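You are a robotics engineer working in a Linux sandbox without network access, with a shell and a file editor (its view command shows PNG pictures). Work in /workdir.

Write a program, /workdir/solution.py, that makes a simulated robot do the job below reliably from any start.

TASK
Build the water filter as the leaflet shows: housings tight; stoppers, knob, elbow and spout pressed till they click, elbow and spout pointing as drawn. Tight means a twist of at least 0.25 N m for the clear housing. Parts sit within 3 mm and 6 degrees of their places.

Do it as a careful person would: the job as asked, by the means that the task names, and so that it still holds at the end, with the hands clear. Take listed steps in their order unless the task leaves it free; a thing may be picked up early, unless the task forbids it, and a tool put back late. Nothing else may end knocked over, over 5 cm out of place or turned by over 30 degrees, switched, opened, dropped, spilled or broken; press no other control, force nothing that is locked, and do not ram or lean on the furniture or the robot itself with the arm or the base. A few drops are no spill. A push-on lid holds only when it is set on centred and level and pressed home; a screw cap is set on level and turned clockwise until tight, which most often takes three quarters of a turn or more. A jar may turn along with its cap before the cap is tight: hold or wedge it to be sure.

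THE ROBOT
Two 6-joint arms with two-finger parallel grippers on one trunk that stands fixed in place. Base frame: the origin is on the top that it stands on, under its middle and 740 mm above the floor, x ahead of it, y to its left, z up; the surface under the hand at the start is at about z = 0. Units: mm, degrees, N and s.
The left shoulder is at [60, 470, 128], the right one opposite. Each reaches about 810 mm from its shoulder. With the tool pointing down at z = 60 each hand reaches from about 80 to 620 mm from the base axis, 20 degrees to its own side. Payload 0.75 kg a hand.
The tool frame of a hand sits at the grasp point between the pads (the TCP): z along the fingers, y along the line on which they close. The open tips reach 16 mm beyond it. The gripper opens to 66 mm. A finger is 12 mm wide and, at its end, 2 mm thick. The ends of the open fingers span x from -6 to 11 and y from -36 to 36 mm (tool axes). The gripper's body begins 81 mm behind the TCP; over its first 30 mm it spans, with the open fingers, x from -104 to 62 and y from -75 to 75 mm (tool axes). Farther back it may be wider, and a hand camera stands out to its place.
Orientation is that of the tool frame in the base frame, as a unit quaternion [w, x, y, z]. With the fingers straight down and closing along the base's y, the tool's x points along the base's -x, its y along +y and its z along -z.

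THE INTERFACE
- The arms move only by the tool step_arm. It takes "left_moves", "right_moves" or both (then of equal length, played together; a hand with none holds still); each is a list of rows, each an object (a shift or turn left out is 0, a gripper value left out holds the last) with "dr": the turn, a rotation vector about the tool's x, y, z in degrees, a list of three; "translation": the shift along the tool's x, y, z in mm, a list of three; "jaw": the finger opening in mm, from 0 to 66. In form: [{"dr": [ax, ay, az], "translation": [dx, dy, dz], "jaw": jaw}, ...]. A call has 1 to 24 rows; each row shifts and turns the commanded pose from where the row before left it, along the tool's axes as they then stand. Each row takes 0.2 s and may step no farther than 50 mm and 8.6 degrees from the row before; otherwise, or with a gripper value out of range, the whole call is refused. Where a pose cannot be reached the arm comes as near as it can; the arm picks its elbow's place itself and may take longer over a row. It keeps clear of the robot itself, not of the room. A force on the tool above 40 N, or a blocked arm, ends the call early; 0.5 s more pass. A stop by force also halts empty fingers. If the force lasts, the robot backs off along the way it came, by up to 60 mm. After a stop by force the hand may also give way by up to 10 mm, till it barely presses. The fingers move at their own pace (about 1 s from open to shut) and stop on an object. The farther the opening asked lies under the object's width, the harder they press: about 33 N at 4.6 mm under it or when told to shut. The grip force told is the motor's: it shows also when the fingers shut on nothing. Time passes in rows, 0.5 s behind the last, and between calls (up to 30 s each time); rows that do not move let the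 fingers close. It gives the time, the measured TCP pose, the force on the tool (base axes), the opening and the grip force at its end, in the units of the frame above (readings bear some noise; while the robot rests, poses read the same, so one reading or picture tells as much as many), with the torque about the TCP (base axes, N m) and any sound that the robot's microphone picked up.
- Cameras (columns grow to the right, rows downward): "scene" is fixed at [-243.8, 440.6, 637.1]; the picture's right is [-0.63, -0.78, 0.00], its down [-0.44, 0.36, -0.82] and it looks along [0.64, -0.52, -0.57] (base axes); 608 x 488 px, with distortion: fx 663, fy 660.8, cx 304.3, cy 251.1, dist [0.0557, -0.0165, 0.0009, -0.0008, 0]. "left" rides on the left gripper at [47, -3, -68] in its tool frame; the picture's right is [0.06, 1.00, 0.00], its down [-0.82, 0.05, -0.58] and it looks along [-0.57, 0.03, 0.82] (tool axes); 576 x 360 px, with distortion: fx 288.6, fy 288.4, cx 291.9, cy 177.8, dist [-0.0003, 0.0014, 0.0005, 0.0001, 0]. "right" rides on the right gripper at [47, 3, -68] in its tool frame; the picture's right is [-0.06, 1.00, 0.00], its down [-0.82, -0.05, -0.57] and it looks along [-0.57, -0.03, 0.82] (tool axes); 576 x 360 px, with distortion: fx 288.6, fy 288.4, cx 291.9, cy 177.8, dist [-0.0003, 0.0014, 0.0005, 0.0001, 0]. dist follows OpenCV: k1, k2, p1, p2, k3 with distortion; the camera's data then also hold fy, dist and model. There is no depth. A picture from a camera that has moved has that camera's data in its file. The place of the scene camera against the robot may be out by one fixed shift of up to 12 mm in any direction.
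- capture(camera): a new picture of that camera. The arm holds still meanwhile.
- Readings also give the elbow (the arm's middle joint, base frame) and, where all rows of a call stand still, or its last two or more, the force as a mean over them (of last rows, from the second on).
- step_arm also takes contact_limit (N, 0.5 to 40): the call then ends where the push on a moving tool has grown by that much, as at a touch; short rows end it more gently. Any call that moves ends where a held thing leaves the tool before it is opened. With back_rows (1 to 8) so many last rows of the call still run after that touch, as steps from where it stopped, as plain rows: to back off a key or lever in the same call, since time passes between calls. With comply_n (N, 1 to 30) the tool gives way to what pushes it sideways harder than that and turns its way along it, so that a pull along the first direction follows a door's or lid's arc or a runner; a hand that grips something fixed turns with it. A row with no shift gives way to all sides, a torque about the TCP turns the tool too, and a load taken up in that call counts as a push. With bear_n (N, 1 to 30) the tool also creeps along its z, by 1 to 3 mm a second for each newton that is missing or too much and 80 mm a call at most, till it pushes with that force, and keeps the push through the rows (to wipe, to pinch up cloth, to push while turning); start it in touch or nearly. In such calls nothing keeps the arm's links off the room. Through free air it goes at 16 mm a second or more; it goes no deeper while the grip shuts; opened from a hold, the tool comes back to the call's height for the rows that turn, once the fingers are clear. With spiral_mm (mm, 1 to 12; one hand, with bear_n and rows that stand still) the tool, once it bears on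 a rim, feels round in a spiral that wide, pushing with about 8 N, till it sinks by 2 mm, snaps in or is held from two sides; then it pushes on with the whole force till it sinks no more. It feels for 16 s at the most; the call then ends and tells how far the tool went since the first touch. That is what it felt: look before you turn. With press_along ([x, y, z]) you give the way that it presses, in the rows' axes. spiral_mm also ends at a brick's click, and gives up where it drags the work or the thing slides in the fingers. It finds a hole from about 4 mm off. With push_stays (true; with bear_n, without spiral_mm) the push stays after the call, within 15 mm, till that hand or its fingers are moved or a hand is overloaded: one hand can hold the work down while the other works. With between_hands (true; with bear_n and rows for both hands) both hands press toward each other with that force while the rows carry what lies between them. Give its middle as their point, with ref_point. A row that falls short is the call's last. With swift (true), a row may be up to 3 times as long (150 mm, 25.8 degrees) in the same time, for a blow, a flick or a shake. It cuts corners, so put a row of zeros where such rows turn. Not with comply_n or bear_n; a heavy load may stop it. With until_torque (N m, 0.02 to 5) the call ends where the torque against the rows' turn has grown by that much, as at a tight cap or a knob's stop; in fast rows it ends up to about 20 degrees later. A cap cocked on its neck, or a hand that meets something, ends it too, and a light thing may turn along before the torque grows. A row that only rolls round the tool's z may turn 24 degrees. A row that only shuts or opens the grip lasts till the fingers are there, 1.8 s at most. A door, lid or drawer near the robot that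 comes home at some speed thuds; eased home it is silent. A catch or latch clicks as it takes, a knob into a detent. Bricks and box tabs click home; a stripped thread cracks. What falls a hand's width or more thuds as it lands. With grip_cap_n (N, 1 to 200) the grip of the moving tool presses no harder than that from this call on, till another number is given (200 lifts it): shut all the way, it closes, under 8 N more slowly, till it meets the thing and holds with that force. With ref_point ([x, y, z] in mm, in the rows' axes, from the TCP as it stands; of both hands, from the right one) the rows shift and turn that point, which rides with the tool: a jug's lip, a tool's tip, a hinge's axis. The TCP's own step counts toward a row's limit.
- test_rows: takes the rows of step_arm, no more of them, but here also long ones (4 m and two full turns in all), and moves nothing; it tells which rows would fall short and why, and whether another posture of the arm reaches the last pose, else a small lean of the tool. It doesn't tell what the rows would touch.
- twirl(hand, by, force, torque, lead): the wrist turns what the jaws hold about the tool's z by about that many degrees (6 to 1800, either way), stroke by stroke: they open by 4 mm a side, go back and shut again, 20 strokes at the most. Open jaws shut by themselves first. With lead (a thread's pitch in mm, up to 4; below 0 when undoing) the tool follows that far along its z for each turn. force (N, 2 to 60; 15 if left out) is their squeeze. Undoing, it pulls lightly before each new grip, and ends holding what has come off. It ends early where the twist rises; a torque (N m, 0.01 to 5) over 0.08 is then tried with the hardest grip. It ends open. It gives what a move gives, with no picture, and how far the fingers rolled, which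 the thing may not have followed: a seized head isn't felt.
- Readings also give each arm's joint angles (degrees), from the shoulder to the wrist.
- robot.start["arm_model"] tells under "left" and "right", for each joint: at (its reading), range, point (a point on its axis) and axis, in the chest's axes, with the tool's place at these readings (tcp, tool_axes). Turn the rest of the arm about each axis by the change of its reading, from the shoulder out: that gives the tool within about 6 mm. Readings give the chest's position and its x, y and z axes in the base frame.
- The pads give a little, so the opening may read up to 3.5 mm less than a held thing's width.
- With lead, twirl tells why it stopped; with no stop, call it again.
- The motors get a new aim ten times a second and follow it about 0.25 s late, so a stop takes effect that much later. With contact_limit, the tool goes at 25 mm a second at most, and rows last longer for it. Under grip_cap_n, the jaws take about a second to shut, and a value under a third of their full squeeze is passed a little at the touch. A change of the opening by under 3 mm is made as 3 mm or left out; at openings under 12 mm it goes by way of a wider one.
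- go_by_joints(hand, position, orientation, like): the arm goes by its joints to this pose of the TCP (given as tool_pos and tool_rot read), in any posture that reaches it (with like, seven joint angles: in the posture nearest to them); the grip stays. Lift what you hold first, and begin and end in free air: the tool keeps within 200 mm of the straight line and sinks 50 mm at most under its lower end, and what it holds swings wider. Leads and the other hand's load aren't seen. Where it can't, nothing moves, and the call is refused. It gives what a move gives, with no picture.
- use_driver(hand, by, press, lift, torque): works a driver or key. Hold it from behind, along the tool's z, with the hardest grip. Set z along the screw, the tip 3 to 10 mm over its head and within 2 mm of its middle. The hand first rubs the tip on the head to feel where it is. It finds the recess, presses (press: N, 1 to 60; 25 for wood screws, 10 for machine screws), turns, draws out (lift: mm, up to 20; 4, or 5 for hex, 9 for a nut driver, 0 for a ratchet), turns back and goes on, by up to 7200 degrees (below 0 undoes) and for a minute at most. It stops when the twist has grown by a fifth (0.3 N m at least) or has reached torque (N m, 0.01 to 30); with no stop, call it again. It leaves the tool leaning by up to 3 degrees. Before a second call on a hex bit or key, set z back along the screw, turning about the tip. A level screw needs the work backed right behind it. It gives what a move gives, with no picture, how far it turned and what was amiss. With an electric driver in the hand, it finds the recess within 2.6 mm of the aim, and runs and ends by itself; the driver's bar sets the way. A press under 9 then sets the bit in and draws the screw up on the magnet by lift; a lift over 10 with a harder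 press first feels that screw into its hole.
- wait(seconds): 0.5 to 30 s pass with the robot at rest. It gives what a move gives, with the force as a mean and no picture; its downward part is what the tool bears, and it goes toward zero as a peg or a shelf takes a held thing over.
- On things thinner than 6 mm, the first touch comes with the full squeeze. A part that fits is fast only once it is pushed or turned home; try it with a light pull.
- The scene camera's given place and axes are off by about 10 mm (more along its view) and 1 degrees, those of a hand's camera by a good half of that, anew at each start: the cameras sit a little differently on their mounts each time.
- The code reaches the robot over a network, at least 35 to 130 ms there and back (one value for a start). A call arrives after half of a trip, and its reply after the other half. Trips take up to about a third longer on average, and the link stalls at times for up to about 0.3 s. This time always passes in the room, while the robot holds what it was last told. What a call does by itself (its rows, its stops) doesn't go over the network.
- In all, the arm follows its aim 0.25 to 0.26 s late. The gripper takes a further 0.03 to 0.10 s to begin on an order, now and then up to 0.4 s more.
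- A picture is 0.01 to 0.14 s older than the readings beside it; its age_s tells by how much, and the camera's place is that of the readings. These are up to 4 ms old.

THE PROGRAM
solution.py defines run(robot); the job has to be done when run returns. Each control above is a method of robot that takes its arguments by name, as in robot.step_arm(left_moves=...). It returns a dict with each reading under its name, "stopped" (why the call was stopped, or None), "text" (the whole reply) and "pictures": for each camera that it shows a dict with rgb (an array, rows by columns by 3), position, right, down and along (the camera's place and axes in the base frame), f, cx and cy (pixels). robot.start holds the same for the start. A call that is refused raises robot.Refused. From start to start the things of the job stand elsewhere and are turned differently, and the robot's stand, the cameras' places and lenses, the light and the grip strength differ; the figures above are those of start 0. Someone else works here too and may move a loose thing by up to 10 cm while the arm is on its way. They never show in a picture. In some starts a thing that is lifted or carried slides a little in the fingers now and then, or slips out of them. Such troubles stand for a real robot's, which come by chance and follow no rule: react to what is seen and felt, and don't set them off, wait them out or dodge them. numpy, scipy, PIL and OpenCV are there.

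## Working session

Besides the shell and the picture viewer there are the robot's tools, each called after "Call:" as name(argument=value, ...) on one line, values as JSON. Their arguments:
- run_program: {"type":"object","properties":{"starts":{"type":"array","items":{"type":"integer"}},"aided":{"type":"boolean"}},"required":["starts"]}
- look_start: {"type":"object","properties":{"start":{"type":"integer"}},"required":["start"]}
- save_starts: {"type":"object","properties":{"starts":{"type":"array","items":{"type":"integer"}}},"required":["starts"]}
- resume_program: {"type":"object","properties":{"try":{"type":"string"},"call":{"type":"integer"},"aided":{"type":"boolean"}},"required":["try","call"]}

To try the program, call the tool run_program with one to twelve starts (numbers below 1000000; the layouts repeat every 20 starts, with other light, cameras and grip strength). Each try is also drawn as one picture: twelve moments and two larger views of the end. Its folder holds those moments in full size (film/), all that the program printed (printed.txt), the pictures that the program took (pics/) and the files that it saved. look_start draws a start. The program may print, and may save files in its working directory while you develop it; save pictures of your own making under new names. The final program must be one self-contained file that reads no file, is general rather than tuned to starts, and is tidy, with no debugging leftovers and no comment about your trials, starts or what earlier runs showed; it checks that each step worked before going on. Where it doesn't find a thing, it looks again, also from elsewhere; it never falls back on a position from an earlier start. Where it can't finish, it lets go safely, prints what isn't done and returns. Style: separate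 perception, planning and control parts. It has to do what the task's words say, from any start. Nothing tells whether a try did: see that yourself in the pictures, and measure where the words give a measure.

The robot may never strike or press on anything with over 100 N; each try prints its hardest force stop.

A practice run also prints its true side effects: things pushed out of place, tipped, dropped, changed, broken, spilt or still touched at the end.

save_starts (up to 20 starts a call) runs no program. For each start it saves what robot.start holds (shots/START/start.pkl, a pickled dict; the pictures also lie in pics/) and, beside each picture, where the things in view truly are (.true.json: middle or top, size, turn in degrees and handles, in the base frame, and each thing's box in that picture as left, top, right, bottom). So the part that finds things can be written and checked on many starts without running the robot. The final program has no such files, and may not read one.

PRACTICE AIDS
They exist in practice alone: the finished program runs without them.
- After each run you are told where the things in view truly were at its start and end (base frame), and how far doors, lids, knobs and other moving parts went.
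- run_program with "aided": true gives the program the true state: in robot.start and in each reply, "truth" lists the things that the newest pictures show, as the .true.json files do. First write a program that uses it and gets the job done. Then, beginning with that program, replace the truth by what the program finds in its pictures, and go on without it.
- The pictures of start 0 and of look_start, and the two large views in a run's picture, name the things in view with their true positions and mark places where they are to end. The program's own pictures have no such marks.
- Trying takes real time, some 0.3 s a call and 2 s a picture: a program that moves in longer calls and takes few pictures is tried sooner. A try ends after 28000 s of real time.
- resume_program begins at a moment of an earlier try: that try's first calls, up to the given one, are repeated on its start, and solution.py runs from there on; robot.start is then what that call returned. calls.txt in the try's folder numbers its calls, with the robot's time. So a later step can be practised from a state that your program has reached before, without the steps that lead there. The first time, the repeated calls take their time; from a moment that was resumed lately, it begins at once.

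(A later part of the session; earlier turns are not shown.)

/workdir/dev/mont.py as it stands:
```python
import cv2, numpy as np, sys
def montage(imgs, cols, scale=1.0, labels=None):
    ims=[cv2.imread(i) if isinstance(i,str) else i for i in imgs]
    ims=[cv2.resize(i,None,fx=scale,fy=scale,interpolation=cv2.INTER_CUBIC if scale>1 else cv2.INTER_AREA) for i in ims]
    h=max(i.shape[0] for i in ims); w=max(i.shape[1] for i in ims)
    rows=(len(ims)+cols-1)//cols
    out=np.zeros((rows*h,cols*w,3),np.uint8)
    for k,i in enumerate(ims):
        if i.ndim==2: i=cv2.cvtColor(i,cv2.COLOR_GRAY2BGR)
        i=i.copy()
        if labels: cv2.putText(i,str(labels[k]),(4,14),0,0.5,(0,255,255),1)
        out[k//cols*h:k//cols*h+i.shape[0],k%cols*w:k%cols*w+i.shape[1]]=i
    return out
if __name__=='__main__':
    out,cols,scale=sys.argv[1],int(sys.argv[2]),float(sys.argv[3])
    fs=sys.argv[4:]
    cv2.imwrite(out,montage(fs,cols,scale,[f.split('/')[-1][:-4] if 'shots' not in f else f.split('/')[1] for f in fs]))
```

```bash
cd /workdir && for r in 31 39; do echo == $r; ls runs/033_start$r; grep "FAILURE\|BLOCKED\|UNSURE\|EXAMINE\|POKE\|SWIVEL\|DROP\|SEARCH\|windup\|END\|MOVE\|<<" runs/033_start$r/log.txt | cut -c1-190 | head -90; done
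```

```text
== 31
calls.txt
film.png
log.txt
printed.txt
snaps.pkl
solution.py
views.pkl
[49] MOVE drip catcher [ 262.5 -394.2   14.1] y-89 t0 right w46 lean-10 cost8.8 -> [336.4 -23.8  35.2] d0.0,8.0 123s
[53] FAILURE Lost('the drip catcher is not where it was') ['_bring', 'take', '_grip']
[53] SEARCH drip catcher [ 262.5 -394.2   14.1] y-89 t0 TRUE [ 298. -427.   14.] y-88.0 t0
[71] EXAMINE True drip catcher [ 297.6 -430.9   15.9] y-87 t0 TRUE [ 298. -427.   14.] y-88.0 t0
[71] MOVE drip catcher [ 297.6 -430.9   15.9] y-87 t0 right w46 lean-30 cost17.9 -> [ 300. -155.    0.] d0.0,0.0 188s
[85] DROP drip catcher [ 301.3 -441.8   48. ] y93 t0
[86] FAILURE Lost('the drip catcher is not where it was') ['_bring', 'put', '_dropping']
[86] SEARCH drip catcher [ 301.3 -441.8   10.3] y93 t0 TRUE [ 301. -439.   14.] y-87.0 t0
[103] EXAMINE True drip catcher [ 300.7 -442.    14.2] y94 t0 TRUE [ 301. -439.   14.] y-87.0 t0
[103] MOVE drip catcher [ 300.7 -442.    14.2] y94 t0 right w46 lean-20 cost17.2 -> [ 375. -125.    0.] d0.0,0.0 250s
[133] MOVE drip catcher [ 373.1 -125.    10.5] y30 t0 right w46 lean-10 cost8.6 -> [336.4 -23.8  35.2] d0.0,8.0 312s
[161] MOVE knob [ 296.7 -315.6   12.8] y-180 t0 right w29.5 lean-10 cost6.7 -> [262.7 -60.4  37.6] d0.0,12.0 343s
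[173] DROP knob [ 298.9 -304.2   94.3] y-90 t1
[174] << heard: thud
[174] FAILURE Lost('the knob is not where it was') ['_bring', 'put', '_dropping']
[174] SEARCH knob [ 298.9 -304.2    9. ] y-90 t1 TRUE [ 300. -301.   13.] y123.0 t0
[188] EXAMINE True knob [ 298.7 -304.7   13.5] y-180 t0 TRUE [ 300. -301.   13.] y123.0 t0
[188] MOVE knob [ 298.7 -304.7   13.5] y-180 t0 right w29.5 lean-10 cost6.7 -> [262.7 -60.4  37.6] d0.0,12.0 383s
[214] << heard: snap
[226] EXAMINE True elbow [ 350.6 -247.8   13.1] y6 t90 TRUE [ 353. -245.   12.] y6.0 t90
[226] MOVE spout [ 359.5 -397.8   78.7] y-89 t3 right w9 lean10 cost6.7 -> [ 335.8 -265.3    6.3] d12.0,16.0 429s
[238] DROP spout [ 359.4 -394.7  110.7] y-89 t3
[239] FAILURE Lost('the spout is not where it was') ['_bring', 'put', '_dropping']
[239] SEARCH spout [ 359.4 -394.7   71.7] y-89 t3 
[253] EXAMINE True spout [ 357.3 -392.6   85.2] y-92 t8 
[253] MOVE spout [ 357.3 -392.6   85.2] y-92 t8 right w9 lean10 cost6.4 -> [ 335.8 -265.3    6.3] d4.0,16.0 508s
[283]   put spout [ 303.8 -292.5   80.3] y40 t0 UNSURE 
[283] MOVE spout [ 303.8 -292.5   80.3] y40 t0 right w9 lean10 cost6.4 -> [ 335.8 -265.3    6.3] d16.0,16.0 577s
[285] FAILURE Failure('the spout has moved') ['_bring', 'take', '_grip']
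[285] MOVE spout [ 305.3 -294.5   81.5] y29 t7 right w9 lean20 cost7.1 -> [ 335.8 -265.3    6.3] d20.0,16.0 608s
[288] FAILURE Failure('the spout has moved') ['_bring', 'take', '_grip']
[288] MOVE spout [ 310.7 -288.    77.4] y42 t16 right w9 lean10 cost7.1 -> [ 335.8 -265.3    6.3] d24.0,16.0 640s
[290] FAILURE Lost('the spout is not where it was') ['_bring', 'take', '_grip']
[290] SEARCH spout [ 310.7 -288.    77.4] y42 t16 
[304] EXAMINE True spout [ 283.6 -341.8    7.5] y6 t94 
[310] EXAMINE True elbow [ 352.4 -244.1   13.3] y-1 t90 TRUE [ 355. -242.   12.] y-1.0 t90
[310] MOVE elbow [ 352.4 -244.1   13.3] y-1 t90 right w36 lean0 cost28.9 -> [ 312.  -115.9    9. ] d16.0,0.0 727s
[320] FAILURE Lost('the elbow is not where it was') ['_bring', 'put', '_dropping', 'travel', 'follow', 'drive', 'send']
[320] SEARCH elbow [ 351.3 -156.9    9.4] y174 t89 TRUE [ 353. -210.   18.] y38.0 t115
[322] << right hand out of reach, approached as far as the arm can: row 7 (row 7: joint 5 at its end (1 is at the shoulder); short by 10.0 mm and 3.0 degrees)
[329] EXAMINE False elbow [ 351.3 -156.9    9.4] y174 t89 TRUE [ 353. -210.   18.] y38.0 t115
[329] FAILURE Lost('the elbow is not where it was') []
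[329] SEARCH elbow [ 351.3 -156.9    9.4] y174 t89 TRUE [ 353. -210.   18.] y38.0 t115
[341] EXAMINE True elbow [ 351.5 -214.5   19. ] y40 t112 TRUE [ 353. -210.   18.] y38.0 t115
[341] MOVE elbow [ 351.5 -214.5   19. ] y40 t112 right w35 lean90 cost19.7 -> [ 312.  -134.1    9. ] d0.0,0.0 805s
[351] DROP elbow [ 350.2 -212.6   34.7] y36 t113
[352] FAILURE Lost('the elbow is not where it was') ['_bring', 'put', '_dropping']
[352] SEARCH elbow [ 350.2 -212.6   17.8] y36 t113 TRUE [ 356. -210.   16.] y49.0 t102
[366] EXAMINE True elbow [ 354.3 -214.2   16.5] y51 t97 TRUE [ 356. -210.   16.] y49.0 t102
[366] MOVE elbow [ 354.3 -214.2   16.5] y51 t97 right w35 lean-50 cost13.4 -> [202.5 -88.8  32.5] d0.0,12.0 866s
[398] << heard: snap
[402] MOVE spout [ 283.6 -341.8    7.5] y6 t94 right w9 lean-50 cost19.3 -> [ 335.8 -265.3    6.3] d8.0,16.0 909s
[417] FAILURE Lost('the spout is not where it was') ['_bring', 'take', '_grip']
[417] SEARCH spout [ 287.  -341.4    7.3] y5 t94 
[432] EXAMINE True spout [ 291.2 -349.2    7.4] y-3 t95 
[432] MOVE spout [ 291.2 -349.2    7.4] y-3 t95 right w9 lean-50 cost19.6 -> [ 335.8 -265.3    6.3] d16.0,16.0 997s
[436] FAILURE Failure('the spout has moved') ['_bring', 'take', '_grip']
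[445] EXAMINE True spout [ 284.2 -348.1   10.2] y11 t95 
[445] MOVE spout [ 284.2 -348.1   10.2] y11 t95 right w9 lean-50 cost19.5 -> [ 335.8 -265.3    6.3] d0.0,16.0 1037s
[449] FAILURE Failure('the spout has moved') ['_bring', 'take', '_grip']
[457] EXAMINE True spout [ 288.5 -348.2    7.5] y7 t98 
[457] MOVE spout [ 288.5 -348.2    7.5] y7 t98 right w9 lean60 cost20.0 -> [ 335.8 -265.3    6.3] d8.0,16.0 1068s
[484]   lower BLOCKED [-0.3 -0.2  5.3] f [ 3.   4.5 13.5]
[497]   lower BLOCKED [0.5 0.4 5.1] f [-0.5  0.3 16.1]
[518]   put spout [ 293.7 -265.6   80.3] y0 t0 UNSURE 
[526] EXAMINE False spout [ 293.7 -265.6   80.3] y0 t0 
[526] FAILURE Lost('the spout is not where it was') []
[526] SEARCH spout [ 293.7 -265.6   80.3] y0 t0 
[538] EXAMINE True spout [ 316.1 -315.4    9.4] y-40 t92 
[538] MOVE spout [ 316.1 -315.4    9.4] y-40 t92 right w9 lean-60 cost20.7 -> [ 367.4 -443.6    7.1] d4.0,32.0 1221s
[542] FAILURE Failure('the spout has moved') ['_bring', 'take', '_grip']
[550] EXAMINE True spout [ 311.  -309.9    8.5] y-41 t96 
[550] MOVE spout [ 311.  -309.9    8.5] y-41 t96 right w9 lean70 cost21.3 -> [ 367.4 -443.6    7.1] d4.0,16.0 1254s
[560] << stopped in row 1 (right hand): the force on the tool passed its limit at 40 N (the readings are from after the stop); the commanded pose is now the measured one
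[560] FAILURE Stopped('the right arm stopped: stopped in row 1 (right hand): the force on the tool passed its limit at 40 N (the readings are from after the stop); the commanded pose is now 
[560] MOVE spout [ 312.2 -312.6    8.3] y-39 t96 right w9 lean60 cost21.2 -> [ 367.4 -443.6    7.1] d4.0,32.0 1287s
[569] << stopped in row 1 (right hand): the force on the tool passed its limit at 40 N (the readings are from after the stop); the commanded pose is now the measured one
[569] FAILURE Stopped('the right arm stopped: stopped in row 1 (right hand): the force on the tool passed its limit at 40 N (the readings are from after the stop); the commanded pose is now 
[569] MOVE spout [ 312.3 -311.3    9. ] y-42 t95 right w9 lean70 cost21.3 -> [ 367.4 -443.6    7.1] d4.0,32.0 1305s
[601]   lower BLOCKED [-3.4 -8.1 19.2] f [ 0.9  0.1 21.8]
[618]   lower BLOCKED [ 0.5  0.5 17.6] f [ 3.7 -2.1 14.1]
[633]   lower BLOCKED [ 0.8  0.3 18.8] f [ 5.3 -2.5 12.9]
[647]   lower BLOCKED [ 0.7  0.2 18.7] f [ 3.7 -2.5 15.7]
[661]   lower BLOCKED [-0.2  1.1 18.8] f [-1.  -0.7 14.2]
[675]   lower BLOCKED [ 0.5  1.  18.7] f [-3.2 -0.2 16.7]
[676] FAILURE Failure('the spout does not go in') ['_bring', 'put']
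[689]   lower BLOCKED [-0.4  0.9 18.7] f [ 2.5 -1.9 14.6]
[702]   lower BLOCKED [ 1.3 -0.3 18.9] f [ 4.3 -1.6 12.2]
[716]   lower BLOCKED [ 0.9 -0.2 18.8] f [ 2.2  1.2 14.2]
[730]   lower BLOCKED [-0.7 -0.1 18.9] f [-2.  -1.4 14.5]
== 39
calls.txt
film.png
log.txt
printed.txt
snaps.pkl
solution.py
views.pkl
[49] MOVE drip catcher [ 262.8 -450.3   14.1] y-109 t0 right w46 lean-10 cost8.7 -> [259.2 -46.1  35. ] d0.0,8.0 119s
[59] DROP drip catcher [ 262.4 -451.7   35.5] y-109 t0
[60] FAILURE Lost('the drip catcher is not where it was') ['_bring', 'put', '_dropping']
[60] SEARCH drip catcher [ 262.4 -451.7   10.3] y-109 t0 TRUE [ 257. -452.   14.] y70.0 t0
[79] EXAMINE True drip catcher [ 263.1 -451.5   13.3] y-110 t0 TRUE [ 257. -452.   14.] y70.0 t0
[79] MOVE drip catcher [ 263.1 -451.5   13.3] y-110 t0 right w46 lean-10 cost8.7 -> [259.2 -46.1  35. ] d0.0,8.0 194s
[83] FAILURE Lost('the drip catcher is not where it was') ['_bring', 'take', '_grip']
[83] SEARCH drip catcher [ 263.1 -451.5   13.3] y-110 t0 TRUE [ 356. -459.   14.] y73.0 t0
[102] EXAMINE True drip catcher [ 361.6 -457.8   14. ] y-106 t0 TRUE [ 356. -459.   14.] y73.0 t0
[102] MOVE spout [ 365.8 -492.9   77.6] y-90 t3 right w9 lean10 cost6.8 -> [ 365.7 -539.1    7.6] d20.0,16.0 232s
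[114] DROP spout [ 357.1 -488.9  183.9] y-91 t15
[115] << heard: thud
[115] FAILURE Lost('the spout is not where it was') ['_bring', 'put', '_dropping']
[115] SEARCH spout [ 357.1 -488.9   68. ] y-91 t15 
[129] EXAMINE True spout [ 313.8 -466.3   12.3] y-92 t93 
[129] MOVE drip catcher [ 361.6 -457.8   14. ] y-106 t0 right w46 lean-10 cost8.9 -> [259.2 -46.1  35. ] d0.0,8.0 317s
[157] MOVE knob [ 301.6 -338.    12.7] y-180 t0 right w29.5 lean-10 cost7.0 -> [337.7 -25.4  37.6] d8.0,12.0 360s
[168] DROP knob [ 301.1 -336.6   45.7] y-90 t0
[169] FAILURE Lost('the knob is not where it was') ['_bring', 'put', '_dropping']
[169] SEARCH knob [ 301.1 -336.6    8.9] y-90 t0 TRUE [ 300. -339.   13.] y125.0 t0
[184] EXAMINE True knob [ 303.8 -338.1   12.8] y-90 t0 TRUE [ 300. -339.   13.] y125.0 t0
[184] MOVE knob [ 303.8 -338.1   12.8] y-90 t0 right w29.5 lean-10 cost7.0 -> [337.7 -25.4  37.6] d0.0,12.0 405s
[211] << heard: snap
[227] EXAMINE True elbow [ 402.8 -338.2   13. ] y-93 t90 TRUE [ 398. -340.   12.] y-93.0 t90
[227] MOVE elbow [ 402.8 -338.2   13. ] y-93 t90 right w35 lean60 cost29.5 -> [ 347.5 -378.2    5.6] d4.0,16.0 457s
[239] DROP elbow [ 368.9 -338.3   89.5] y-95 t90
[240] FAILURE Lost('the elbow is not where it was') ['_bring', 'put', '_dropping']
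[240] SEARCH elbow [ 368.9 -338.3    9.1] y-95 t90 TRUE [ 361. -342.   12.] y-101.0 t90
[255] EXAMINE True elbow [ 366.  -340.3   13. ] y-101 t90 TRUE [ 361. -342.   12.] y-101.0 t90
[255] MOVE elbow [ 366.  -340.3   13. ] y-101 t90 right w35 lean-40 cost31.6 -> [ 347.5 -378.2    5.6] d4.0,16.0 520s
[280]   lower BLOCKED [-0.2  0.8 12.2] f [ 0.2  1.4 10.7]
[296]   put elbow [ 356.1 -381.3   23.6] y160 t0 UNSURE TRUE [ 348. -382.   24.] y162.0 t0
[304] EXAMINE True elbow [ 353.4 -381.1   22.7] y162 t0 TRUE [ 348. -382.   24.] y162.0 t0
[304] MOVE elbow [ 353.4 -381.1   22.7] y162 t0 right w18 lean-30 cost13.0 -> [402.2  -7.3  32.5] d16.0,12.0 593s
[325] << heard: snap
[329] MOVE spout [ 313.8 -466.3   12.3] y-92 t93 right w9 lean-60 cost17.7 -> [ 365.7 -539.1    7.6] d0.0,48.0 625s
[364]   lower BLOCKED [ 8.1  3.  21.1] f [ 4.2 -1.4 12.8]
[378]   lower BLOCKED [ 8.3  2.5 21.4] f [ 4.  -1.3 12.6]
[396]   lower BLOCKED [ 8.7  2.2 21.7] f [ 4.7 -2.5 13.1]
[410]   lower BLOCKED [-0.7 -1.  21.1] f [ 1.6 -1.1 20.5]
[435]   put spout [ 403.3 -525.3   81.6] y-160 t0 UNSURE 
[442] EXAMINE True spout [ 404.7 -520.    77.6] y-157 t3 
[442] MOVE spout [ 404.7 -520.    77.6] y-157 t3 right w9 lean10 cost6.4 -> [174.1 -69.2  34.3] d36.0,16.0 744s
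[452] << stopped in row 8 (right hand): the held thing left the tool; the commanded pose is now the measured one
[452] FAILURE Lost('the spout is not where it was') ['_bring', 'take', 'glide', 'follow', 'drive', 'send']
[452] SEARCH spout [ 405.  -519.8   71.8] y-157 t3 
[474] EXAMINE False spout [ 498.  -523.     5.4] y-66 t92 
[488] EXAMINE False spout [ 415.8 -523.    79.2] y34 t1 
[503] EXAMINE False spout [ 445.9 -507.5    9.4] y12 t92 
[525] EXAMINE False spout [ 522.7 -214.8   76.2] y70 t1 
[532] EXAMINE False spout [ 445.4 -401.1    9.4] y10 t92 
[559] EXAMINE False spout [ 255.9 -132.9   37.4] y-73 t92 
[575] EXAMINE False spout [ 510.8 -192.6   80.1] y-98 t3 
[583] EXAMINE False spout [ 513.7 -212.6   69.6] y88 t3 
[613] EXAMINE False spout [609.5  84.6  75.9] y4 t3 
[631] EXAMINE False spout [251.6 247.7  10.1] y-173 t98 
[637] EXAMINE False spout [198.4 293.4  74.4] y-87 t6 
[650] EXAMINE False spout [418.2 284.3   9.4] y90 t92 
[657] EXAMINE False spout [415.5 526.4   9.4] y-40 t94 
[669] EXAMINE False spout [244.4 253.1   9.4] y180 t92 
[681] EXAMINE False spout [421.7 498.5  68. ] y-134 t6 
[687] EXAMINE False spout [448.2 726.6  73.7] y34 t1 
[701] EXAMINE False spout [445.1 752.7 108.8] y-178 t8 
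[711] EXAMINE False spout [663.  580.4  73.8] y3 t2 
[718] END 1585s cpu 563s views 204
```

```bash
cd /workdir && cat src/i_planner.py
```

```text
# =============================================================================
# Planning, part two: free paths, and how to take a part and where to put it.
# =============================================================================

JOINTS_LOW = np.array([-110.0, -75.0, 21.0, -125.0, 10.0, -171.0])
JOINTS_HIGH = np.array([110.0, 68.0, 165.0, 125.0, 123.5, 171.0])
HAND_DOWN = turn(y=180)
PAD_MIDDLE, PAD_HALF = 2.5, 4.7
SIGHT_ANGLE = 27.0
APPROACH = 30.0
HOVER = 14.0
PATH_MARGIN = 20.0
MOVE_COST = 6.0
OUT_OF_QUESTION = 1e6


class Failure(Exception):
    """A step did not work; the text says why."""


class NoWay(Failure):
    """The arms cannot get there."""


class Lost(Failure):
    """A thing is not where it was thought to be."""

    def __init__(self, thing):
        super().__init__(f"the {thing.kind.name} is not where it was")
        self.thing = thing


class GiveUp(Exception):
    """The job cannot be finished; the text says why."""


def reachable(joints, slack=0.0):
    """Whether the joints are within their ranges, with wrist and fingers well away from the waist's axis."""
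    _, shoulder, elbow, roll, bend, _ = np.radians(np.moveaxis(joints, -1, 0))
    forearm = shoulder + elbow
    wrist_out = 300 * (np.sin(shoulder + 0.2) + np.sin(forearm))
    fingers_out = wrist_out + 200 * (np.sin(forearm) * np.cos(bend) + np.cos(forearm) * np.sin(bend) * np.cos(roll))
    in_range = ((joints > JOINTS_LOW - slack) & (joints < JOINTS_HIGH + slack)).all(-1)
    return in_range & (np.minimum(wrist_out - 90, fingers_out - 120) > -5 * slack)


class Router:
    """Finds a path of straight pieces in joint space that keeps an arm and its load clear."""

    def __init__(self, world, model, hand, skip=None):
        self.world, self.model, self.hand, self.skip = world, model, hand, skip

    def route(self, start, goal):
        ends = self._gaps(np.array([start, goal]))
        random = np.random.default_rng(0)
        paths = [[start, *first, *second[::-1], goal] for first in self._exits(start) for second in self._exits(goal)]
        paths.sort(key=lambda path: self._lengths(path).sum() + 30 * len(path))
        for path in paths[:200]:
            middle = (path[0] + path[-1]) / 2 + random.normal(size=6) * (10, 10, 15, 15, 15, 30) - (0, 35, 0, 0, 0, 0)
            if reachable(middle):
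                paths.append(path[:len(path) // 2] + [middle] + path[len(path) // 2:])
        best, best_ease = None, 0.35
        for path in paths:
            ease = self._ease(path, ends)
            if ease >= 1:
                return path[1:]
            if ease > best_ease + 0.05:
                best, best_ease = path[1:], ease
        if best is None:
            raise NoWay("there is no free path for the arm")
        return best

    def _gaps(self, joints):
        return arm_gaps(self.world, self.model, joints, self.hand, self.skip)

    def _exits(self, joints):
        """Ways out of a posture: straight up or back along the fingers, then up by the shoulder."""
        tool = self.model.tool(joints)
        poses = [shift(z=rise) @ tool for rise in (30, 70, 130)] + [tool @ shift(z=-70)]
        firsts = [[]] + [[row] for row in self.model.joints_for(np.array(poses))
                         if reachable(row) and np.abs(row - joints).max() < 70]
        exits = list(firsts)
        for first in firsts:
            raised = [(first or [joints])[0] - (0, angle, 0, 0, 0, 0) for angle in (10, 22, 40)]
            exits += [first + [row] for row in raised if reachable(row)]
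        return exits

    @staticmethod
    def _lengths(path):
        """Roughly how far the hand's edges travel on each piece."""
        return length(np.diff(path, axis=0) * (9, 7, 6, 3, 4, 1.8))

    def _ease(self, path, ends):
        """The least ratio of free space to wanted space; near its ends a path may be as tight as they are."""
        way = np.r_[0, np.cumsum(self._lengths(path) + 1e-6)]
        stops = np.linspace(0, way[-1], 3 + int(way[-1] / 14))
        joints = np.column_stack([np.interp(stops, way, column) for column in np.transpose(path)])
        wanted = np.minimum(ends[0] - 1 + 0.08 * stops, ends[1] - 1 + 0.08 * (way[-1] - stops))
        wanted = np.minimum(wanted, PATH_MARGIN)
        return (1 + (self._gaps(joints) - wanted) / np.maximum(wanted, 3.0)).min()


def vantage(world, model, hand, target, wish, skip=None):
    """Joint angles from which the hand's camera has a free sight of a point, as near to a wish as can be.

    The wish is the distance, the lean of the sight line away from the shoulder and sideways, and the spin about it.
    """
    options = grid_of(wish[0] * np.array([0.8, 1.0, 1.2, 1.45]), range(-30, 66, 10), range(-40, 41, 10),
                      range(-160, 161, 20))
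    options = options[np.argsort(length((options - wish) / (0.2 * wish[0], 10, 10, 50)))]
    frame = shift(*target) @ turn(z=heading(target - model.root[:3, 3]))
    from_eye = turn(y=SIGHT_ANGLE) @ shift(*-model.mount[:3, 3])
    for batch in np.array_split(options, 40):
        eyes = np.array([frame @ turn(y=-outward) @ turn(x=sideways) @ HAND_DOWN @ turn(z=spin) @ shift(z=-distance)
                         for distance, outward, sideways, spin in batch])
        joints = model.joints_for(eyes @ from_eye)
        for eye, row in zip(eyes[reachable(joints, -2.0)], joints[reachable(joints, -2.0)]):
            if (row[1] > -45 and model.links(row)[4][2, 3] < 620 and arm_gaps(world, model, row, hand, skip) > 22
                    and not behind(world.all(*CARTRIDGES, HOUSING), eye[:3, 3], target - 45 * eye[None, :3, 2]).any()):
                return row
    raise NoWay(f"the {model.side} hand's camera cannot get a sight of the place")


class Hold:
    """One grasp: the pose of the tool in the frame of the part, and how far back the hand is free of the part."""

    def __init__(self, kind, pinch, yaw, lean):
        sin, cos = abs(np.sin(np.radians(lean))), np.cos(np.radians(lean))
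        self.pinch, self.lean = pinch, lean
        pads = pinch.frame @ shift(z=pinch.tip + (FINGER_TIP - pinch.depth) * cos + PAD_HALF * sin) @ turn(z=yaw)
        self.tool = pads @ turn(y=-lean) @ HAND_DOWN @ shift(-PAD_MIDDLE, 0, -pinch.depth)
        backs = np.arange(0.0, 130.0, 5.0)
        tools = np.array([self.tool @ shift(z=-back) for back in backs])
        balls = np.array([carried(tools, hand_balls(jaw)) for jaw in (0.0, pinch.opening)])
        shut, opened = (distance_to(kind.solids, balls[..., :3]) - balls[..., 3]).min(-1)
        self.retreat = max(APPROACH, backs[shut < 8].max(initial=0.0) + 5)
        self.is_clear = opened.min() > 2.0


@functools.cache
def holds_of(kind):
    """All grasps in which the hand, coming in along its fingers, keeps clear of the part itself."""
    holds = [Hold(kind, pinch, yaw, lean) for pinch in kind.pinches for yaw in pinch.yaws for lean in pinch.leans]
    return [hold for hold in holds if hold.is_clear]


@functools.cache
def pokes_of(kind):
    """The ways to hold the shut fingers with their lowest edge just over a part's top, or over the spout's collar."""
    if kind is SPOUT:
        return [hold for hold in holds_of(kind) if hold.pinch.presses]
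    pinch = Pinch(0, kind.skin[:, 2].max() + 4, FINGER_TIP, play=0.0)
    holds = [Hold(kind, pinch, yaw, lean) for yaw in range(0, kind.symmetry or 1, 20) for lean in range(-30, 31, 10)]
    for hold in holds:
        hold.tool = hold.tool @ shift(-0.8 * PAD_HALF * np.sign(hold.lean))
    return holds


class Place:
    """A pose for a part. Its sockets are the things that it must fit into there, and how deep is its depth."""

    def __init__(self, pose, sockets=(), cost=0.0, depth=0.0):
        self.pose, self.sockets, self.cost, self.depth = pose, sockets, cost, depth


class Move:
    """One arm takes a thing with one hold and puts it down: the part's poses at both ends."""

    def __init__(self, thing, side, hold, source, start, place, end, cost):
        self.thing, self.side, self.hold, self.cost = thing, side, hold, cost
        self.source, self.start, self.place, self.end = source, start, place, end


class Planner:
    """Chooses arm and grasp, and puts in stops on the way where one grasp will not do."""

    def __init__(self, world, models):
        self.world, self.models = world, models
        self.shunned = collections.Counter()

    def shun(self, move):
        """Makes the grasp of a move that has failed dearer, so that another one is tried."""
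        self.shunned[move.thing, move.side, move.hold] += 3.0

    def stance_costs(self, model, thing, tools, pinch, retreat, depth):
        """The cost of taking or leaving a part at each tool pose, with the ways in and out."""
        ways = [tools @ shift(z=-back) for back in np.linspace(0, retreat, 4)]
        ways += [shift(z=rise) @ tools for rise in np.linspace(0, depth + HOVER, 3 + int(depth / 30))[1:]]
        joints = model.joints_for(np.stack(ways, 1))
        costs = np.full(len(tools), OUT_OF_QUESTION)
        steady = (np.abs(joints - joints[:, :1]) < 50).all((1, 2))
        usable = np.flatnonzero(reachable(joints).all(1) & steady & (tools[:, 2, 2] < 0.1))
        if len(usable):
            low = self.world.gaps(carried(tools[usable], hand_balls(pinch.opening)), thing).min(1)
            usable = usable[low > 0.0]
        if not len(usable):
            return costs
        joints = joints[usable]
        gaps = np.minimum(arm_gaps(self.world, model, joints[:, :4], hand_balls(pinch.opening), thing, False).min(1),
                          arm_gaps(self.world, model, joints[:, 4:], hand_balls(pinch.width), thing, False).min(1))
        gaps = np.minimum(gaps, arm_gaps(self.world, model, joints[:, 0], PALM_BALLS, thing))
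        lean = np.degrees(np.arccos(np.clip(-tools[usable, 2, 2], -1, 1)))
        room = np.minimum(joints - JOINTS_LOW, JOINTS_HIGH - joints).min(1)
        strain = (lean / 45) ** 2 + (joints[:, 0, 3] / 80) ** 2 + np.exp(-room / (4, 4, 9, 4, 4, 4)) @ (1, 0.6, 2, 1, 0.6, 0.6)
        costs[usable] = np.where(gaps > 0.0, strain + 8 * np.exp(-gaps / 2) + 0.5 * np.exp(-gaps / 12), OUT_OF_QUESTION)
        return costs

    def _table(self, thing, holds, place, lift):
        """For each arm and hold: the least cost at this place, and the twin pose of the part that has it."""
        place.depth = self.world.depth_of(thing, place.pose)
        skin = apply(place.pose, thing.kind.skin)
        sunk = np.clip(self.world.floor(skin.mean(0)) - skin[:, 2].min(), 0, 5)
        poses = shift(z=lift + sunk) @ place.pose @ thing.kind.twins
        costs = np.empty((len(self.models), len(holds), len(poses)))
        for pinch, retreat in {(hold.pinch, hold.retreat) for hold in holds}:
            rows = [k for k, hold in enumerate(holds) if (hold.pinch, hold.retreat) == (pinch, retreat)]
            tools = np.array([poses @ holds[k].tool for k in rows]).reshape(-1, 4, 4)
            for number, model in enumerate(self.models):
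                found = self.stance_costs(model, thing, tools, pinch, retreat, place.depth)
                costs[number, rows] = found.reshape(len(rows), -1) + pinch.cost
        dislikes = [[self.shunned[thing, model.side, hold] for hold in holds] for model in self.models]
        return (costs.min(2) + dislikes).ravel(), costs.argmin(2).ravel()

    def next_move(self, things, seat):
        """The first move of the cheapest way to bring one of these like things to the seat.

        Those that have fallen on the base go first, as they may lie in the way.
        """
        fallen = [thing for thing in things if self.world.floor(thing.middle) == DECK]
        moves = [self._first_move(thing, seat, []) for thing in fallen or things]
        best = min(moves, key=lambda move: move.cost)
        if best.cost > 2 * MOVE_COST + 2:
            best = self._first_move(best.thing, seat, self._stops(best.thing, seat.pose[:3, 3]))
        return best if best.cost < OUT_OF_QUESTION else self._make_room(best.thing, seat)

    def _make_room(self, thing, seat):
        """A move that takes another part out of the way of this one."""
        def nearness(kind, pose):
            return length(apply(pose, kind.skin) - thing.middle).min()

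        others = [other for other in self.world.loose(*PARTS) if other is not thing]
        for other in sorted(others, key=lambda other: nearness(other.kind, other.pose))[:4]:
            pose, other.pose = other.pose, shift(z=2000)
            helps = self._first_move(thing, seat, self._stops(thing, seat.pose[:3, 3])).cost < OUT_OF_QUESTION
            other.pose = pose
            stops = self._stops(other, other.middle) if helps else []
            for stop in sorted(stops, key=lambda stop: -length(Thing(other.kind, stop.pose).middle - thing.middle)):
                move = self._first_move(other, stop, [])
                if move.cost < OUT_OF_QUESTION and apart(other.kind, stop.pose, pose) > 20:
                    return move
        raise NoWay(f"no grasp brings the {thing.kind.name} to its seat")

    def best_stance(self, thing, holds, places, side=None):
        """The cheapest way for one arm, or either, to have a thing at one of the places with one of the holds."""
        moves = []
        for place in places:
            costs, twins = self._table(thing, holds, place, thing.kind.drop)
            for choice in np.flatnonzero(costs < OUT_OF_QUESTION):
                pose = place.pose @ thing.kind.twins[twins[choice]]
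                moves.append(Move(thing, self.models[choice // len(holds)].side, holds[choice % len(holds)],
                                  place, pose, place, pose, costs[choice] + place.cost))
        moves = [move for move in moves if side in (None, move.side)]
        if not moves:
            raise NoWay(f"the hand has no room at the {thing.kind.name}")
        return min(moves, key=lambda move: move.cost)

    def set_aside(self, thing, hold, side):
        """A move that puts down a held thing at a safe place."""
        return self.best_stance(thing, [hold], self._stops(thing, thing.middle), side)

    def _first_move(self, thing, seat, stops):
        kind, holds = thing.kind, holds_of(thing.kind)
        places = [Place(level_twin(kind, thing.pose)), seat] + stops
        takes = [self._table(thing, holds, place, 0.0) for place in places]
        puts = [self._table(thing, holds, place, kind.drop) for place in places] if kind.drop else takes
        take_costs = np.array([costs for costs, _ in takes])
        put_costs = np.array([MOVE_COST + place.cost + costs * (1.5 if place.sockets else 1)
                              for place, (costs, _) in zip(places, puts)])
        steps = take_costs[:, None] + put_costs
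        totals, following = dijkstra(steps.min(2).T, indices=1, return_predecessors=True)
        there = following[0]
        choice = steps[0, there].argmin()
        return Move(thing, self.models[choice // len(holds)].side, holds[choice % len(holds)],
                    places[0], places[0].pose @ kind.twins[takes[0][1][choice]],
                    places[there], places[there].pose @ kind.twins[puts[there][1][choice]], totals[0])

    def _stops(self, thing, toward):
        """Places where the thing can be left in order to take it anew."""
        kind, stops = thing.kind, []
        if kind in RACKS:
            tray = self.world.all(RACKS[kind][0])[0]
            others = [other.pose[:3, 3] for other in self.world.things if other.kind.pinches and other is not thing]
            for rack in RACKS[kind][1]:
                if length(np.array(others) - apply(tray.pose, rack)).min() > (45 if kind is RING else 20):
                    stops += [Place(tray.pose @ shift(*rack) @ turn(z=yaw), [tray])
                              for yaw in range(0, kind.symmetry or 1, 20)]
        for rest in kind.rests[:2]:
            upright = rest[2, 2] > 0.99
            if kind is SPOUT or (not upright and not kind.symmetry and thing.pose[2, 2] > 0.9):
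                continue
            middle = Thing(kind, rest).middle * (1, 1, 0)
            size = length((apply(rest, kind.skin) - middle)[:, :2]).max()
            for spot in self._free_spots(thing, toward, size, 8 if upright else 3):
                stops += [Place(shift(*spot) @ turn(z=yaw) @ shift(*-middle) @ rest, cost=0.0 if upright else 1.0)
                          for yaw in range(0, (kind.symmetry or 1) if upright else 360, 30)]
        return stops

    def _free_spots(self, thing, toward, size, count):
        """Spots of bare table or tray, well apart, first those that both arms reach best."""
        spots = grid_of(np.arange(120, 500, 15), np.arange(-560, 420, 15), [0])
        spots[:, 2] = self.world.floor(spots)
        spots = spots[spots[:, 2] < DECK]
        room = self.world.gaps(as_balls(spots + 6 * UP, size), thing, floor=False)
        reach = np.max([length((spots - model.root[:3, 3])[:, :2]) for model in self.models], axis=0)
        merit = reach + 0.1 * length(spots - toward) - 5 * room
        spots, chosen = spots[room > 10][np.argsort(merit[room > 10])], []
        while len(spots) and len(chosen) < count:
            chosen.append(spots[0])
            spots = spots[length(spots - spots[0]) > 480 / count]
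        return chosen

    def screw_stroke(self, thing):
        """The arm, the hold and the tool poses of the longest clockwise stroke on an upright part."""
        pose = shift(*thing.pose[:3, 3])
        turns = np.array([pose @ turn(z=-angle) for angle in range(0, 360, 10)])
        best, best_merit = None, 0.0
        for model in self.models:
            for hold in holds_of(thing.kind):
                costs = self.stance_costs(model, thing, turns @ hold.tool, hold.pinch, hold.retreat, 0.0)
                joints = model.joints_for(turns @ hold.tool)
                smooth = (costs < 5) & (np.roll(costs, -1) < 5) & (np.abs(np.roll(joints, -1, 0) - joints).max(1) < 30)
                for first in np.flatnonzero(smooth & ~np.roll(smooth, 1)):
                    steps = np.argmin(np.roll(smooth, -first))
                    merit = steps / (1 + abs(hold.lean) / 20) - 0.1 * costs[first]
                    if merit > best_merit:
                        best, best_merit = (model.side, hold, -10.0 * first, 10.0 * steps), merit
        if best is None:
            raise NoWay(f"no hand can turn the {thing.kind.name}")
        return best


def level_twin(kind, pose):
    """For a round part, the same pose with its y axis level."""
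    if kind.symmetry or abs(pose[2, 2]) > 0.999:
        return pose
    across = unit(np.cross(UP, pose[:3, 2]))
    return from_axes(np.cross(across, pose[:3, 2]), across, pose[:3, 2], pose[:3, 3])
```

```bash
cd /workdir && cat src/k_arm.py; cat dev/env.py dev/show.py
```

```text
# =============================================================================
# Control, part one: moving one soft arm to true poses.
# =============================================================================

JOINT_STIFFNESS = np.radians([150.0, 350.0, 250.0, 40.0, 55.0, 12.0])
JAW_OPEN = 66.0


class Stopped(Failure):
    """The robot ended a call early."""


class Stiff(Stopped):
    """A turn ended because the twist against it grew."""


def count_clicks(reply):
    heard = [line for line in reply.get("text", "").splitlines() if line.startswith("heard")]
    return sum("snap" in line or "click" in line for line in heard)


class Arm:
    """Sends rows to one arm, keeps track of what it was told and closes the loop on its readings."""

    def __init__(self, robot, side):
        self.robot, self.side = robot, side
        self.model = ArmModel(side, robot.start)
        self.held, self.hold = None, None
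        self.clicks, self.sag = 0, np.zeros(6)
        self.read(robot.start)
        self._forget_command()

    def read(self, reply):
        self.reply = reply
        self.joints = self.model.read_joints(reply)
        self.jaw = float(reply[self.side + "_gripper_width"])
        self.force = np.array(reply[self.side + "_contact_force"], float)
        self.moment = np.array(reply[self.side + "_moment"], float)
        self.clicks += count_clicks(reply)

    def _forget_command(self):
        self.command = self.model.nominal_tool(self.joints)
        self.goal, self.leaning = self.joints.copy(), np.zeros(6)

    @property
    def aim(self):
        return solve_chain(self.model.nominal_root, self.command)

    @property
    def play(self):
        """How far friction lets each joint lag; at the shoulder it grows with the reach."""
        reach = length(self.model.links(self.goal)[4][:2, 3] - self.model.root[:2, 3])
        return np.array([0.09, 0.0014 * reach, 0.27, 0.06, 0.08, 0.06])

    @property
    def tool(self):
        return self.model.tool(self.joints)

    @property
    def in_hand(self):
        """The pose of the held part in the tool frame."""
        return inverse(self.hold.tool)

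    @property
    def balls(self):
        """The hand and what it holds, for keeping clear of things."""
        load = [as_balls(apply(self.in_hand, self.held.kind.skin), 2.0)] if self.held else []
        return np.vstack([hand_balls(self.jaw)] + load)

    def joints_for(self, poses):
        joints = self.model.joints_for(poses)
        if not reachable(joints, 5.0).all():
            raise NoWay(f"the {self.side} arm cannot reach the pose")
        return joints

    def look(self):
        reply = self.robot.capture(camera=self.side)
        self.clicks += count_clicks(reply)
        return View(reply["pictures"][self.side], self.model, self.joints, self.jaw, self.held and (self.held, self.in_hand))

    def send(self, rows, **options):
        for first in range(0, len(rows), 24):
            self.read(self.robot.step_arm(**{self.side + "_moves": rows[first:first + 24]}, **options))
            stopped = self.reply["stopped"] or ("out of reach" if "out of reach" in self.reply["text"] else None)
            if stopped:
                self._forget_command()
                if "torque grew" in stopped:
                    raise Stiff(stopped)
                self.sag = np.zeros(6)
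            if self.held and ("left the tool" in self.reply["text"] or self.jaw < 0.4 * self.hold.pinch.width):
                thing, self.held = self.held, None
                thing.pose = self.tool @ self.in_hand
                thing.pose[2, 3] -= apply(thing.pose, thing.kind.skin)[:, 2].min()
                raise Lost(thing)
            if stopped:
                raise Stopped(f"the {self.side} arm stopped: {stopped}")

    def drive(self, aims, step, least=1, **options):
        """Leads the command through these joint angles. The robot takes rows to a tenth."""
        aims, rows = np.clip(aims, np.maximum(self.model.limits[:, 0], JOINTS_LOW - 6), self.model.limits[:, 1]), []
        for here, there in zip([self.aim, *aims], aims):
            probe = self.model.nominal_tool(np.linspace(here, there, 7))
            moves = np.array([to_vector(inverse(a) @ b) for a, b in zip(probe, probe[1:])])
            count = 6 * max(length(moves[:, :3]).max() / step, length(moves[:, 3:]).max() / min(7.8, step))
            for pose in self.model.nominal_tool(np.linspace(here, there, max(least, int(np.ceil(count))) + 1)[1:]):
                move = np.round(to_vector(inverse(self.command) @ pose), 1)
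                self.command = self.command @ from_vector(move)
                rows.append({"translation": move[:3].tolist(), "dr": move[3:].tolist()})
        self.send(rows, **options)

    def follow(self, path, step=35.0, learn=0.6, **options):
        """Goes through joint angles, leading each joint by its sag and play, and learns the sag."""
        aims, last = [], self.joints
        for goal in path:
            self.leaning = np.clip(self.leaning + (goal - last) / 0.12, -1, 1)
            aims.append(goal + self.sag + self.play * self.leaning)
            self.goal = last = goal
        self.drive(aims, step, **options)
        self.sag += learn * np.clip(self.goal - self.joints, -1.5, 1.5)

    def glide(self, pose, step=15.0, learn=0.6):
        """Goes to a true pose in a straight line."""
        start = self.model.tool(self.goal)
        move = to_vector(inverse(start) @ pose)
        count = max(1, int(np.ceil(max(length(move[:3]) / (0.9 * step), length(move[3:]) / 6.5))))
        poses = np.array([blend(start, pose, (k + 1) / count) for k in range(count)])
        self.follow(self.joints_for(poses), step, learn)

    def bear(self, pose, force, point=(0, 0, 0)):
        """Holds a pose while this point of the tool frame pushes with a force, given in base axes."""
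        self.goal = self.joints_for(pose)
        levers = np.degrees(joint_motions(self.model.links(self.goal), shift(*apply(pose, point)))[:3]) / 1000
        strain = levers.T @ force / JOINT_STIFFNESS
        self.leaning = np.clip(self.leaning + strain / 0.2, -1, 1)
        self.drive([self.goal + self.sag + self.play * self.leaning + strain], 4.0, 2)

    def settle(self, pose, point=(0, 0, 0), sideways=0.6, upward=1.5, tries=6):
        """Corrects until this point of the tool frame rests where the pose puts it."""
        for _ in range(tries):
            miss = apply(pose, point) - apply(self.tool, point)
            if length(miss[:2]) < sideways and abs(miss[2]) < upward and length(turn_of(inverse(pose) @ self.tool)) < 1:
                break
            self.glide(pose)

    def set_jaw(self, opening, force=None):
        for _ in range(3):
            with contextlib.suppress(Stopped):
                return self.send([{"jaw": float(opening)}], **({} if force is None else {"grip_cap_n": force}))
        raise Stopped(f"the {self.side} hand's fingers are held up")
import glob, pickle, sys, json, time, os
os.environ['OPENBLAS_NUM_THREADS']='1'
sys.path.insert(0,'/workdir/dev')
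for _f in sorted(glob.glob('/workdir/src/*.py')): exec(compile(open(_f).read(),_f,'exec'))
from mont import montage
np.set_printoptions(precision=2, suppress=True, linewidth=200)
def draw(v,items,scale=1.5,step=4,in_hand=False,mask=False):
    im=np.clip(v.image[:,:,::-1],0,255).astype(np.uint8).copy()
    if mask: im[v.free==0,0]=160
    im=cv2.resize(im,None,fx=scale,fy=scale,interpolation=cv2.INTER_CUBIC)
    for it in items:
        for c in Fitter([v],it[0],in_hand=in_hand).contours(it[1],step):
            for u in c.pixels: cv2.circle(im,tuple(np.round(((u+.5)*scale-.5)*16).astype(int).tolist()),11,it[2] if len(it)>2 else (0,0,255),-1,cv2.LINE_AA,4)
    return im
def save(ims,cols,scale=1.0,labels=None,name='a'): cv2.imwrite(f'/workdir/view/{name}.jpg',montage(ims,cols,scale,labels),[1,92])
def load_views(run):
    out=[]; f=open(f'/workdir/runs/{run}/views.pkl','rb')
    while True:
        try: out.append(pickle.load(f))
        except Exception: return out
_ST=pickle.load(open('/workdir/shots/0/start.pkl','rb'))
def mkview(d,errors=None,load=None):
    if d.get('load'): load=(Thing(KINDS[d['load'][0]],np.eye(4)),d['load'][1])
    m=ArmModel(d['side'],_ST); m.nominal_mount=d['mount0']; m.set_errors(d['errors'] if errors is None else errors)
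    pic=dict(d['pic']); pic['rgb']=cv2.imdecode(pic['rgb'],1)
    v=View(pic,m,d['joints'],d['jaw'],load); v.truth=d['truth']; v.number=d['n']; return v
def crop(v,items,centre,size,out=400,step=3,in_hand=False,flip=True):
    c=v.pixels(np.array([centre],float))[0]; d=apply(inverse(v.pose),centre)[2]; half=size/2*v.focal[0]/d; s=out/(2*half)
    sg=-1 if flip else 1
    M=np.array([[sg*s,0,out/2-sg*s*c[0]],[0,sg*s,out/2-sg*s*c[1]]])
    im=cv2.warpAffine(np.clip(v.image[:,:,::-1],0,255).astype(np.uint8),M,(out,out),flags=cv2.INTER_CUBIC)
    for it in items:
        for k in Fitter([v],it[0],in_hand=in_hand).contours(it[1],step):
            for u in k.pixels@M[:,:2].T+M[:,2]: cv2.circle(im,tuple(np.round(u*16).astype(int).tolist()),14,it[2] if len(it)>2 else (0,0,255),-1,cv2.LINE_AA,4)
    return im
def strength(v,solids,T,px=1.5,blockers=()):
    cs=Fitter([v],solids,blockers).contours(T,px)
    if not cs: return np.zeros(0)
    c=cs[0]; return length(sample(v.slope_x,c.pixels)*c.normals[:,:1]+sample(v.slope_y,c.pixels)*c.normals[:,1:])
def tune(par,build,vts,keys,span=1.5,N=9):
    for k in keys:
        ds=np.linspace(-span,span,N); sc=[]
        for d in ds:
            S=build({**par,k:par[k]+d}); sc.append(np.mean(np.sqrt(np.concatenate([strength(v,S,T) for v,T in vts]))))
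        i=int(np.clip(np.argmax(sc),1,N-2)); l,m,r=sc[i-1:i+2]
        par[k]=round(float(par[k]+ds[i]+np.clip(0.5*(l-r)/min(l-2*m+r,-1e-9),-1,1)*(ds[1]-ds[0])),2)
    return par
KINDS={k.name:k for k in list(globals().values()) if isinstance(k,Kind)}
def replayed(run):
    E,TH=pickle.load(open(f'/workdir/runs/{run}/replay.pkl','rb')); W=World()
    for n,p in TH:
        if KINDS[n].rests: W.add(KINDS[n],p)
    W.mark_explored(); return W,[mkview(d,E[d['side']=='right']) for d in load_views(run)]
def snap(run,call):
    f=open(f'/workdir/runs/{run}/snaps.pkl','rb')
    while (d:=pickle.load(f))[0]<call: pass
    W=World(); W.things=[]
    for n,p,m,s in [e for e in d[1] if e[0] in KINDS]: t=W.add(KINDS[n],p); t.mounted,t.sure=m,s
    M=[ArmModel(s,_ST) for s in('left','right')]
    for m,s in zip(M,d[2]): m.nominal_mount=s['M']; m.set_errors(s['E'])
    return W,M,[[(KINDS[n],p) for n,p in s] for s in d[3]],d[2]
def world_of(d):
    W=World()
    for n,p in d['world']: W.add(KINDS[n],p)
    return W
exec(open('/workdir/dev/env.py').read())
D=load_views(sys.argv[1]); ns=[int(a) for a in sys.argv[4:]] or range(len(D)); ims=[]
for n in ns:
    d=D[n]; v=mkview(d); ims.append(draw(v,[(KINDS[d['load'][0]].solids,v.tool@d['load'][1])] if d['load'] else [],float(sys.argv[3]),5,True))
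save(ims,int(sys.argv[2]),1,[f"{n} {D[n]['tag']}" for n in ns])
```

```bash
cd /workdir && for r in 25 26 33 36; do echo == $r; grep "FAILURE\|BLOCKED\|UNSURE\|POKE\|SWIVEL\|DROP\|END\|MOVE spout\|EXAMINE.*spout\|<<" runs/033_start$r/log.txt | grep -v "catcher\|knob" | cut -c1-150 | head -40; done
```

```text
== 25
[106] << heard: snap
[130] DROP elbow [ 381.6 -291.2   56.1] y-119 t6
[131] FAILURE Lost('the elbow is not where it was') ['_bring', 'put', '_dropping']
[172] << heard: snap
[176] MOVE spout [ 414.6 -444.1   79.2] y-90 t3 right w9 lean20 cost6.8 -> [ 431.8 -100.9   34.3] d16.0,16.0 324s
[205] << heard: snap
[210] END 374s cpu 82s views 42
== 26
[171] << heard: snap
[193] DROP elbow [ 338.9 -289.9   69.9] y-58 t58
[194] FAILURE Lost('the elbow is not where it was') ['_bring', 'put', '_dropping']
[288] << heard: snap
[292] MOVE spout [ 354.3 -393.8   79.2] y-90 t3 right w9 lean20 cost6.8 -> [398.4 -57.3  34.3] d16.0,16.0 538s
[323] << heard: snap
[328] END 590s cpu 148s views 69
== 33
[167] << heard: snap
[192] DROP elbow [ 352.9 -372.1   94.1] y37 t89
[193] << heard: thud
[193] FAILURE Lost('the elbow is not where it was') ['_bring', 'put', '_dropping']
[266]   put elbow [ 393.4 -337.8   23.1] y60 t0 UNSURE TRUE [ 386. -337.   24.] y60.0 t0
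[307] << heard: snap
[311] MOVE spout [ 415.6 -445.    76.7] y-90 t4 right w9 lean10 cost6.4 -> [249.  -87.9  34.3] d20.0,16.0 570s
[322] DROP spout [ 440.4 -347.8  166.3] y-112 t2
[323] FAILURE Lost('the spout is not where it was') ['_bring', 'put', '_dropping']
[337] EXAMINE True spout [ 425.9 -303.5    9.4] y-42 t92 
[348] DROP housing [ 508.5 -311.9  162.4] y75 t0
[349] << heard: thud
[349] FAILURE Lost('the housing is not where it was') ['_bring', 'put', '_dropping']
[387] MOVE spout [ 425.9 -303.5    9.4] y-42 t92 right w9 lean-50 cost16.7 -> [ 415.7 -492.1    7.2] d4.0,16.0 761s
[393] FAILURE Failure('the spout has moved') ['_bring', 'take', '_grip']
[402] EXAMINE True spout [ 421.3 -303.1   11.7] y-40 t89 
[402] MOVE spout [ 421.3 -303.1   11.7] y-40 t89 right w9 lean60 cost17.2 -> [ 415.7 -492.1    7.2] d0.0,16.0 792s
[425]   lower BLOCKED [-0.8  0.4 17.5] f [ 1.9 -0.7 14.6]
[435]   lower BLOCKED [ 0.3  0.3 17.6] f [ 4.2 -2.  12.9]
[445]   lower BLOCKED [ 1.   0.5 17.6] f [ 3.8 -2.6 12.9]
[456]   lower BLOCKED [ 0.2 -0.2 17.7] f [ 0.7 -2.2 15. ]
[470]   lower BLOCKED [ 1.  -0.1 17.6] f [ 1.4 -1.2 13.9]
[480]   lower BLOCKED [ 0.9  0.2 17.7] f [ 2.4 -1.8 13.5]
[481] FAILURE Failure('the spout does not go in') ['_bring', 'put']
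[490]   lower BLOCKED [ 0.2  0.5 17.6] f [ 3.1 -2.6 14.2]
[501]   lower BLOCKED [-0.3  0.2 17.6] f [ 4.6 -4.  15.5]
[512]   lower BLOCKED [ 1.3 -0.4 18. ] f [ 0.9 -1.2 13.2]
[532]   put spout [ 373.6 -492.1   81.1] y0 t0 UNSURE 
[539] EXAMINE True spout [ 367.1 -496.7   77.2] y4 t4 
[539] MOVE spout [ 367.1 -496.7   77.2] y4 t4 right w9 lean10 cost6.4 -> [249.  -87.9  34.3] d16.0,16.0 931s
[565] << heard: snap
[571] END 982s cpu 284s views 110
== 36
[122] << heard: thud
[168] << heard: snap
[191] DROP elbow [ 379.8 -317.5   41.3] y-180 t87
[192] FAILURE Lost('the elbow is not where it was') ['_bring', 'put', '_dropping']
[231]   put elbow [180. 145.   9.] y0 t90 UNSURE TRUE [175. 138.   8.] y2.0 t90
[265]   lower BLOCKED [1.  0.3 8.9] f [ 2.1 -3.3  6.3]
[315] << heard: snap
[319] MOVE spout [ 408.2 -442.1   77.2] y-90 t4 right w9 lean10 cost7.1 -> [234.3   9.3  34.3] d20.0,16.0 539s
[333] DROP spout [ 408.6 -438.4  178.7] y-90 t3
[334] FAILURE Lost('the spout is not where it was') ['_bring', 'put', '_dropping']
[347] EXAMINE True spout [ 408.  -439.9   82.2] y-91 t3 
[347] MOVE spout [ 408.  -439.9   82.2] y-91 t3 right w9 lean10 cost7.1 -> [234.3   9.3  34.3] d12.0,16.0 598s
[377] << heard: snap
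[383] END 650s cpu 162s views 74
```

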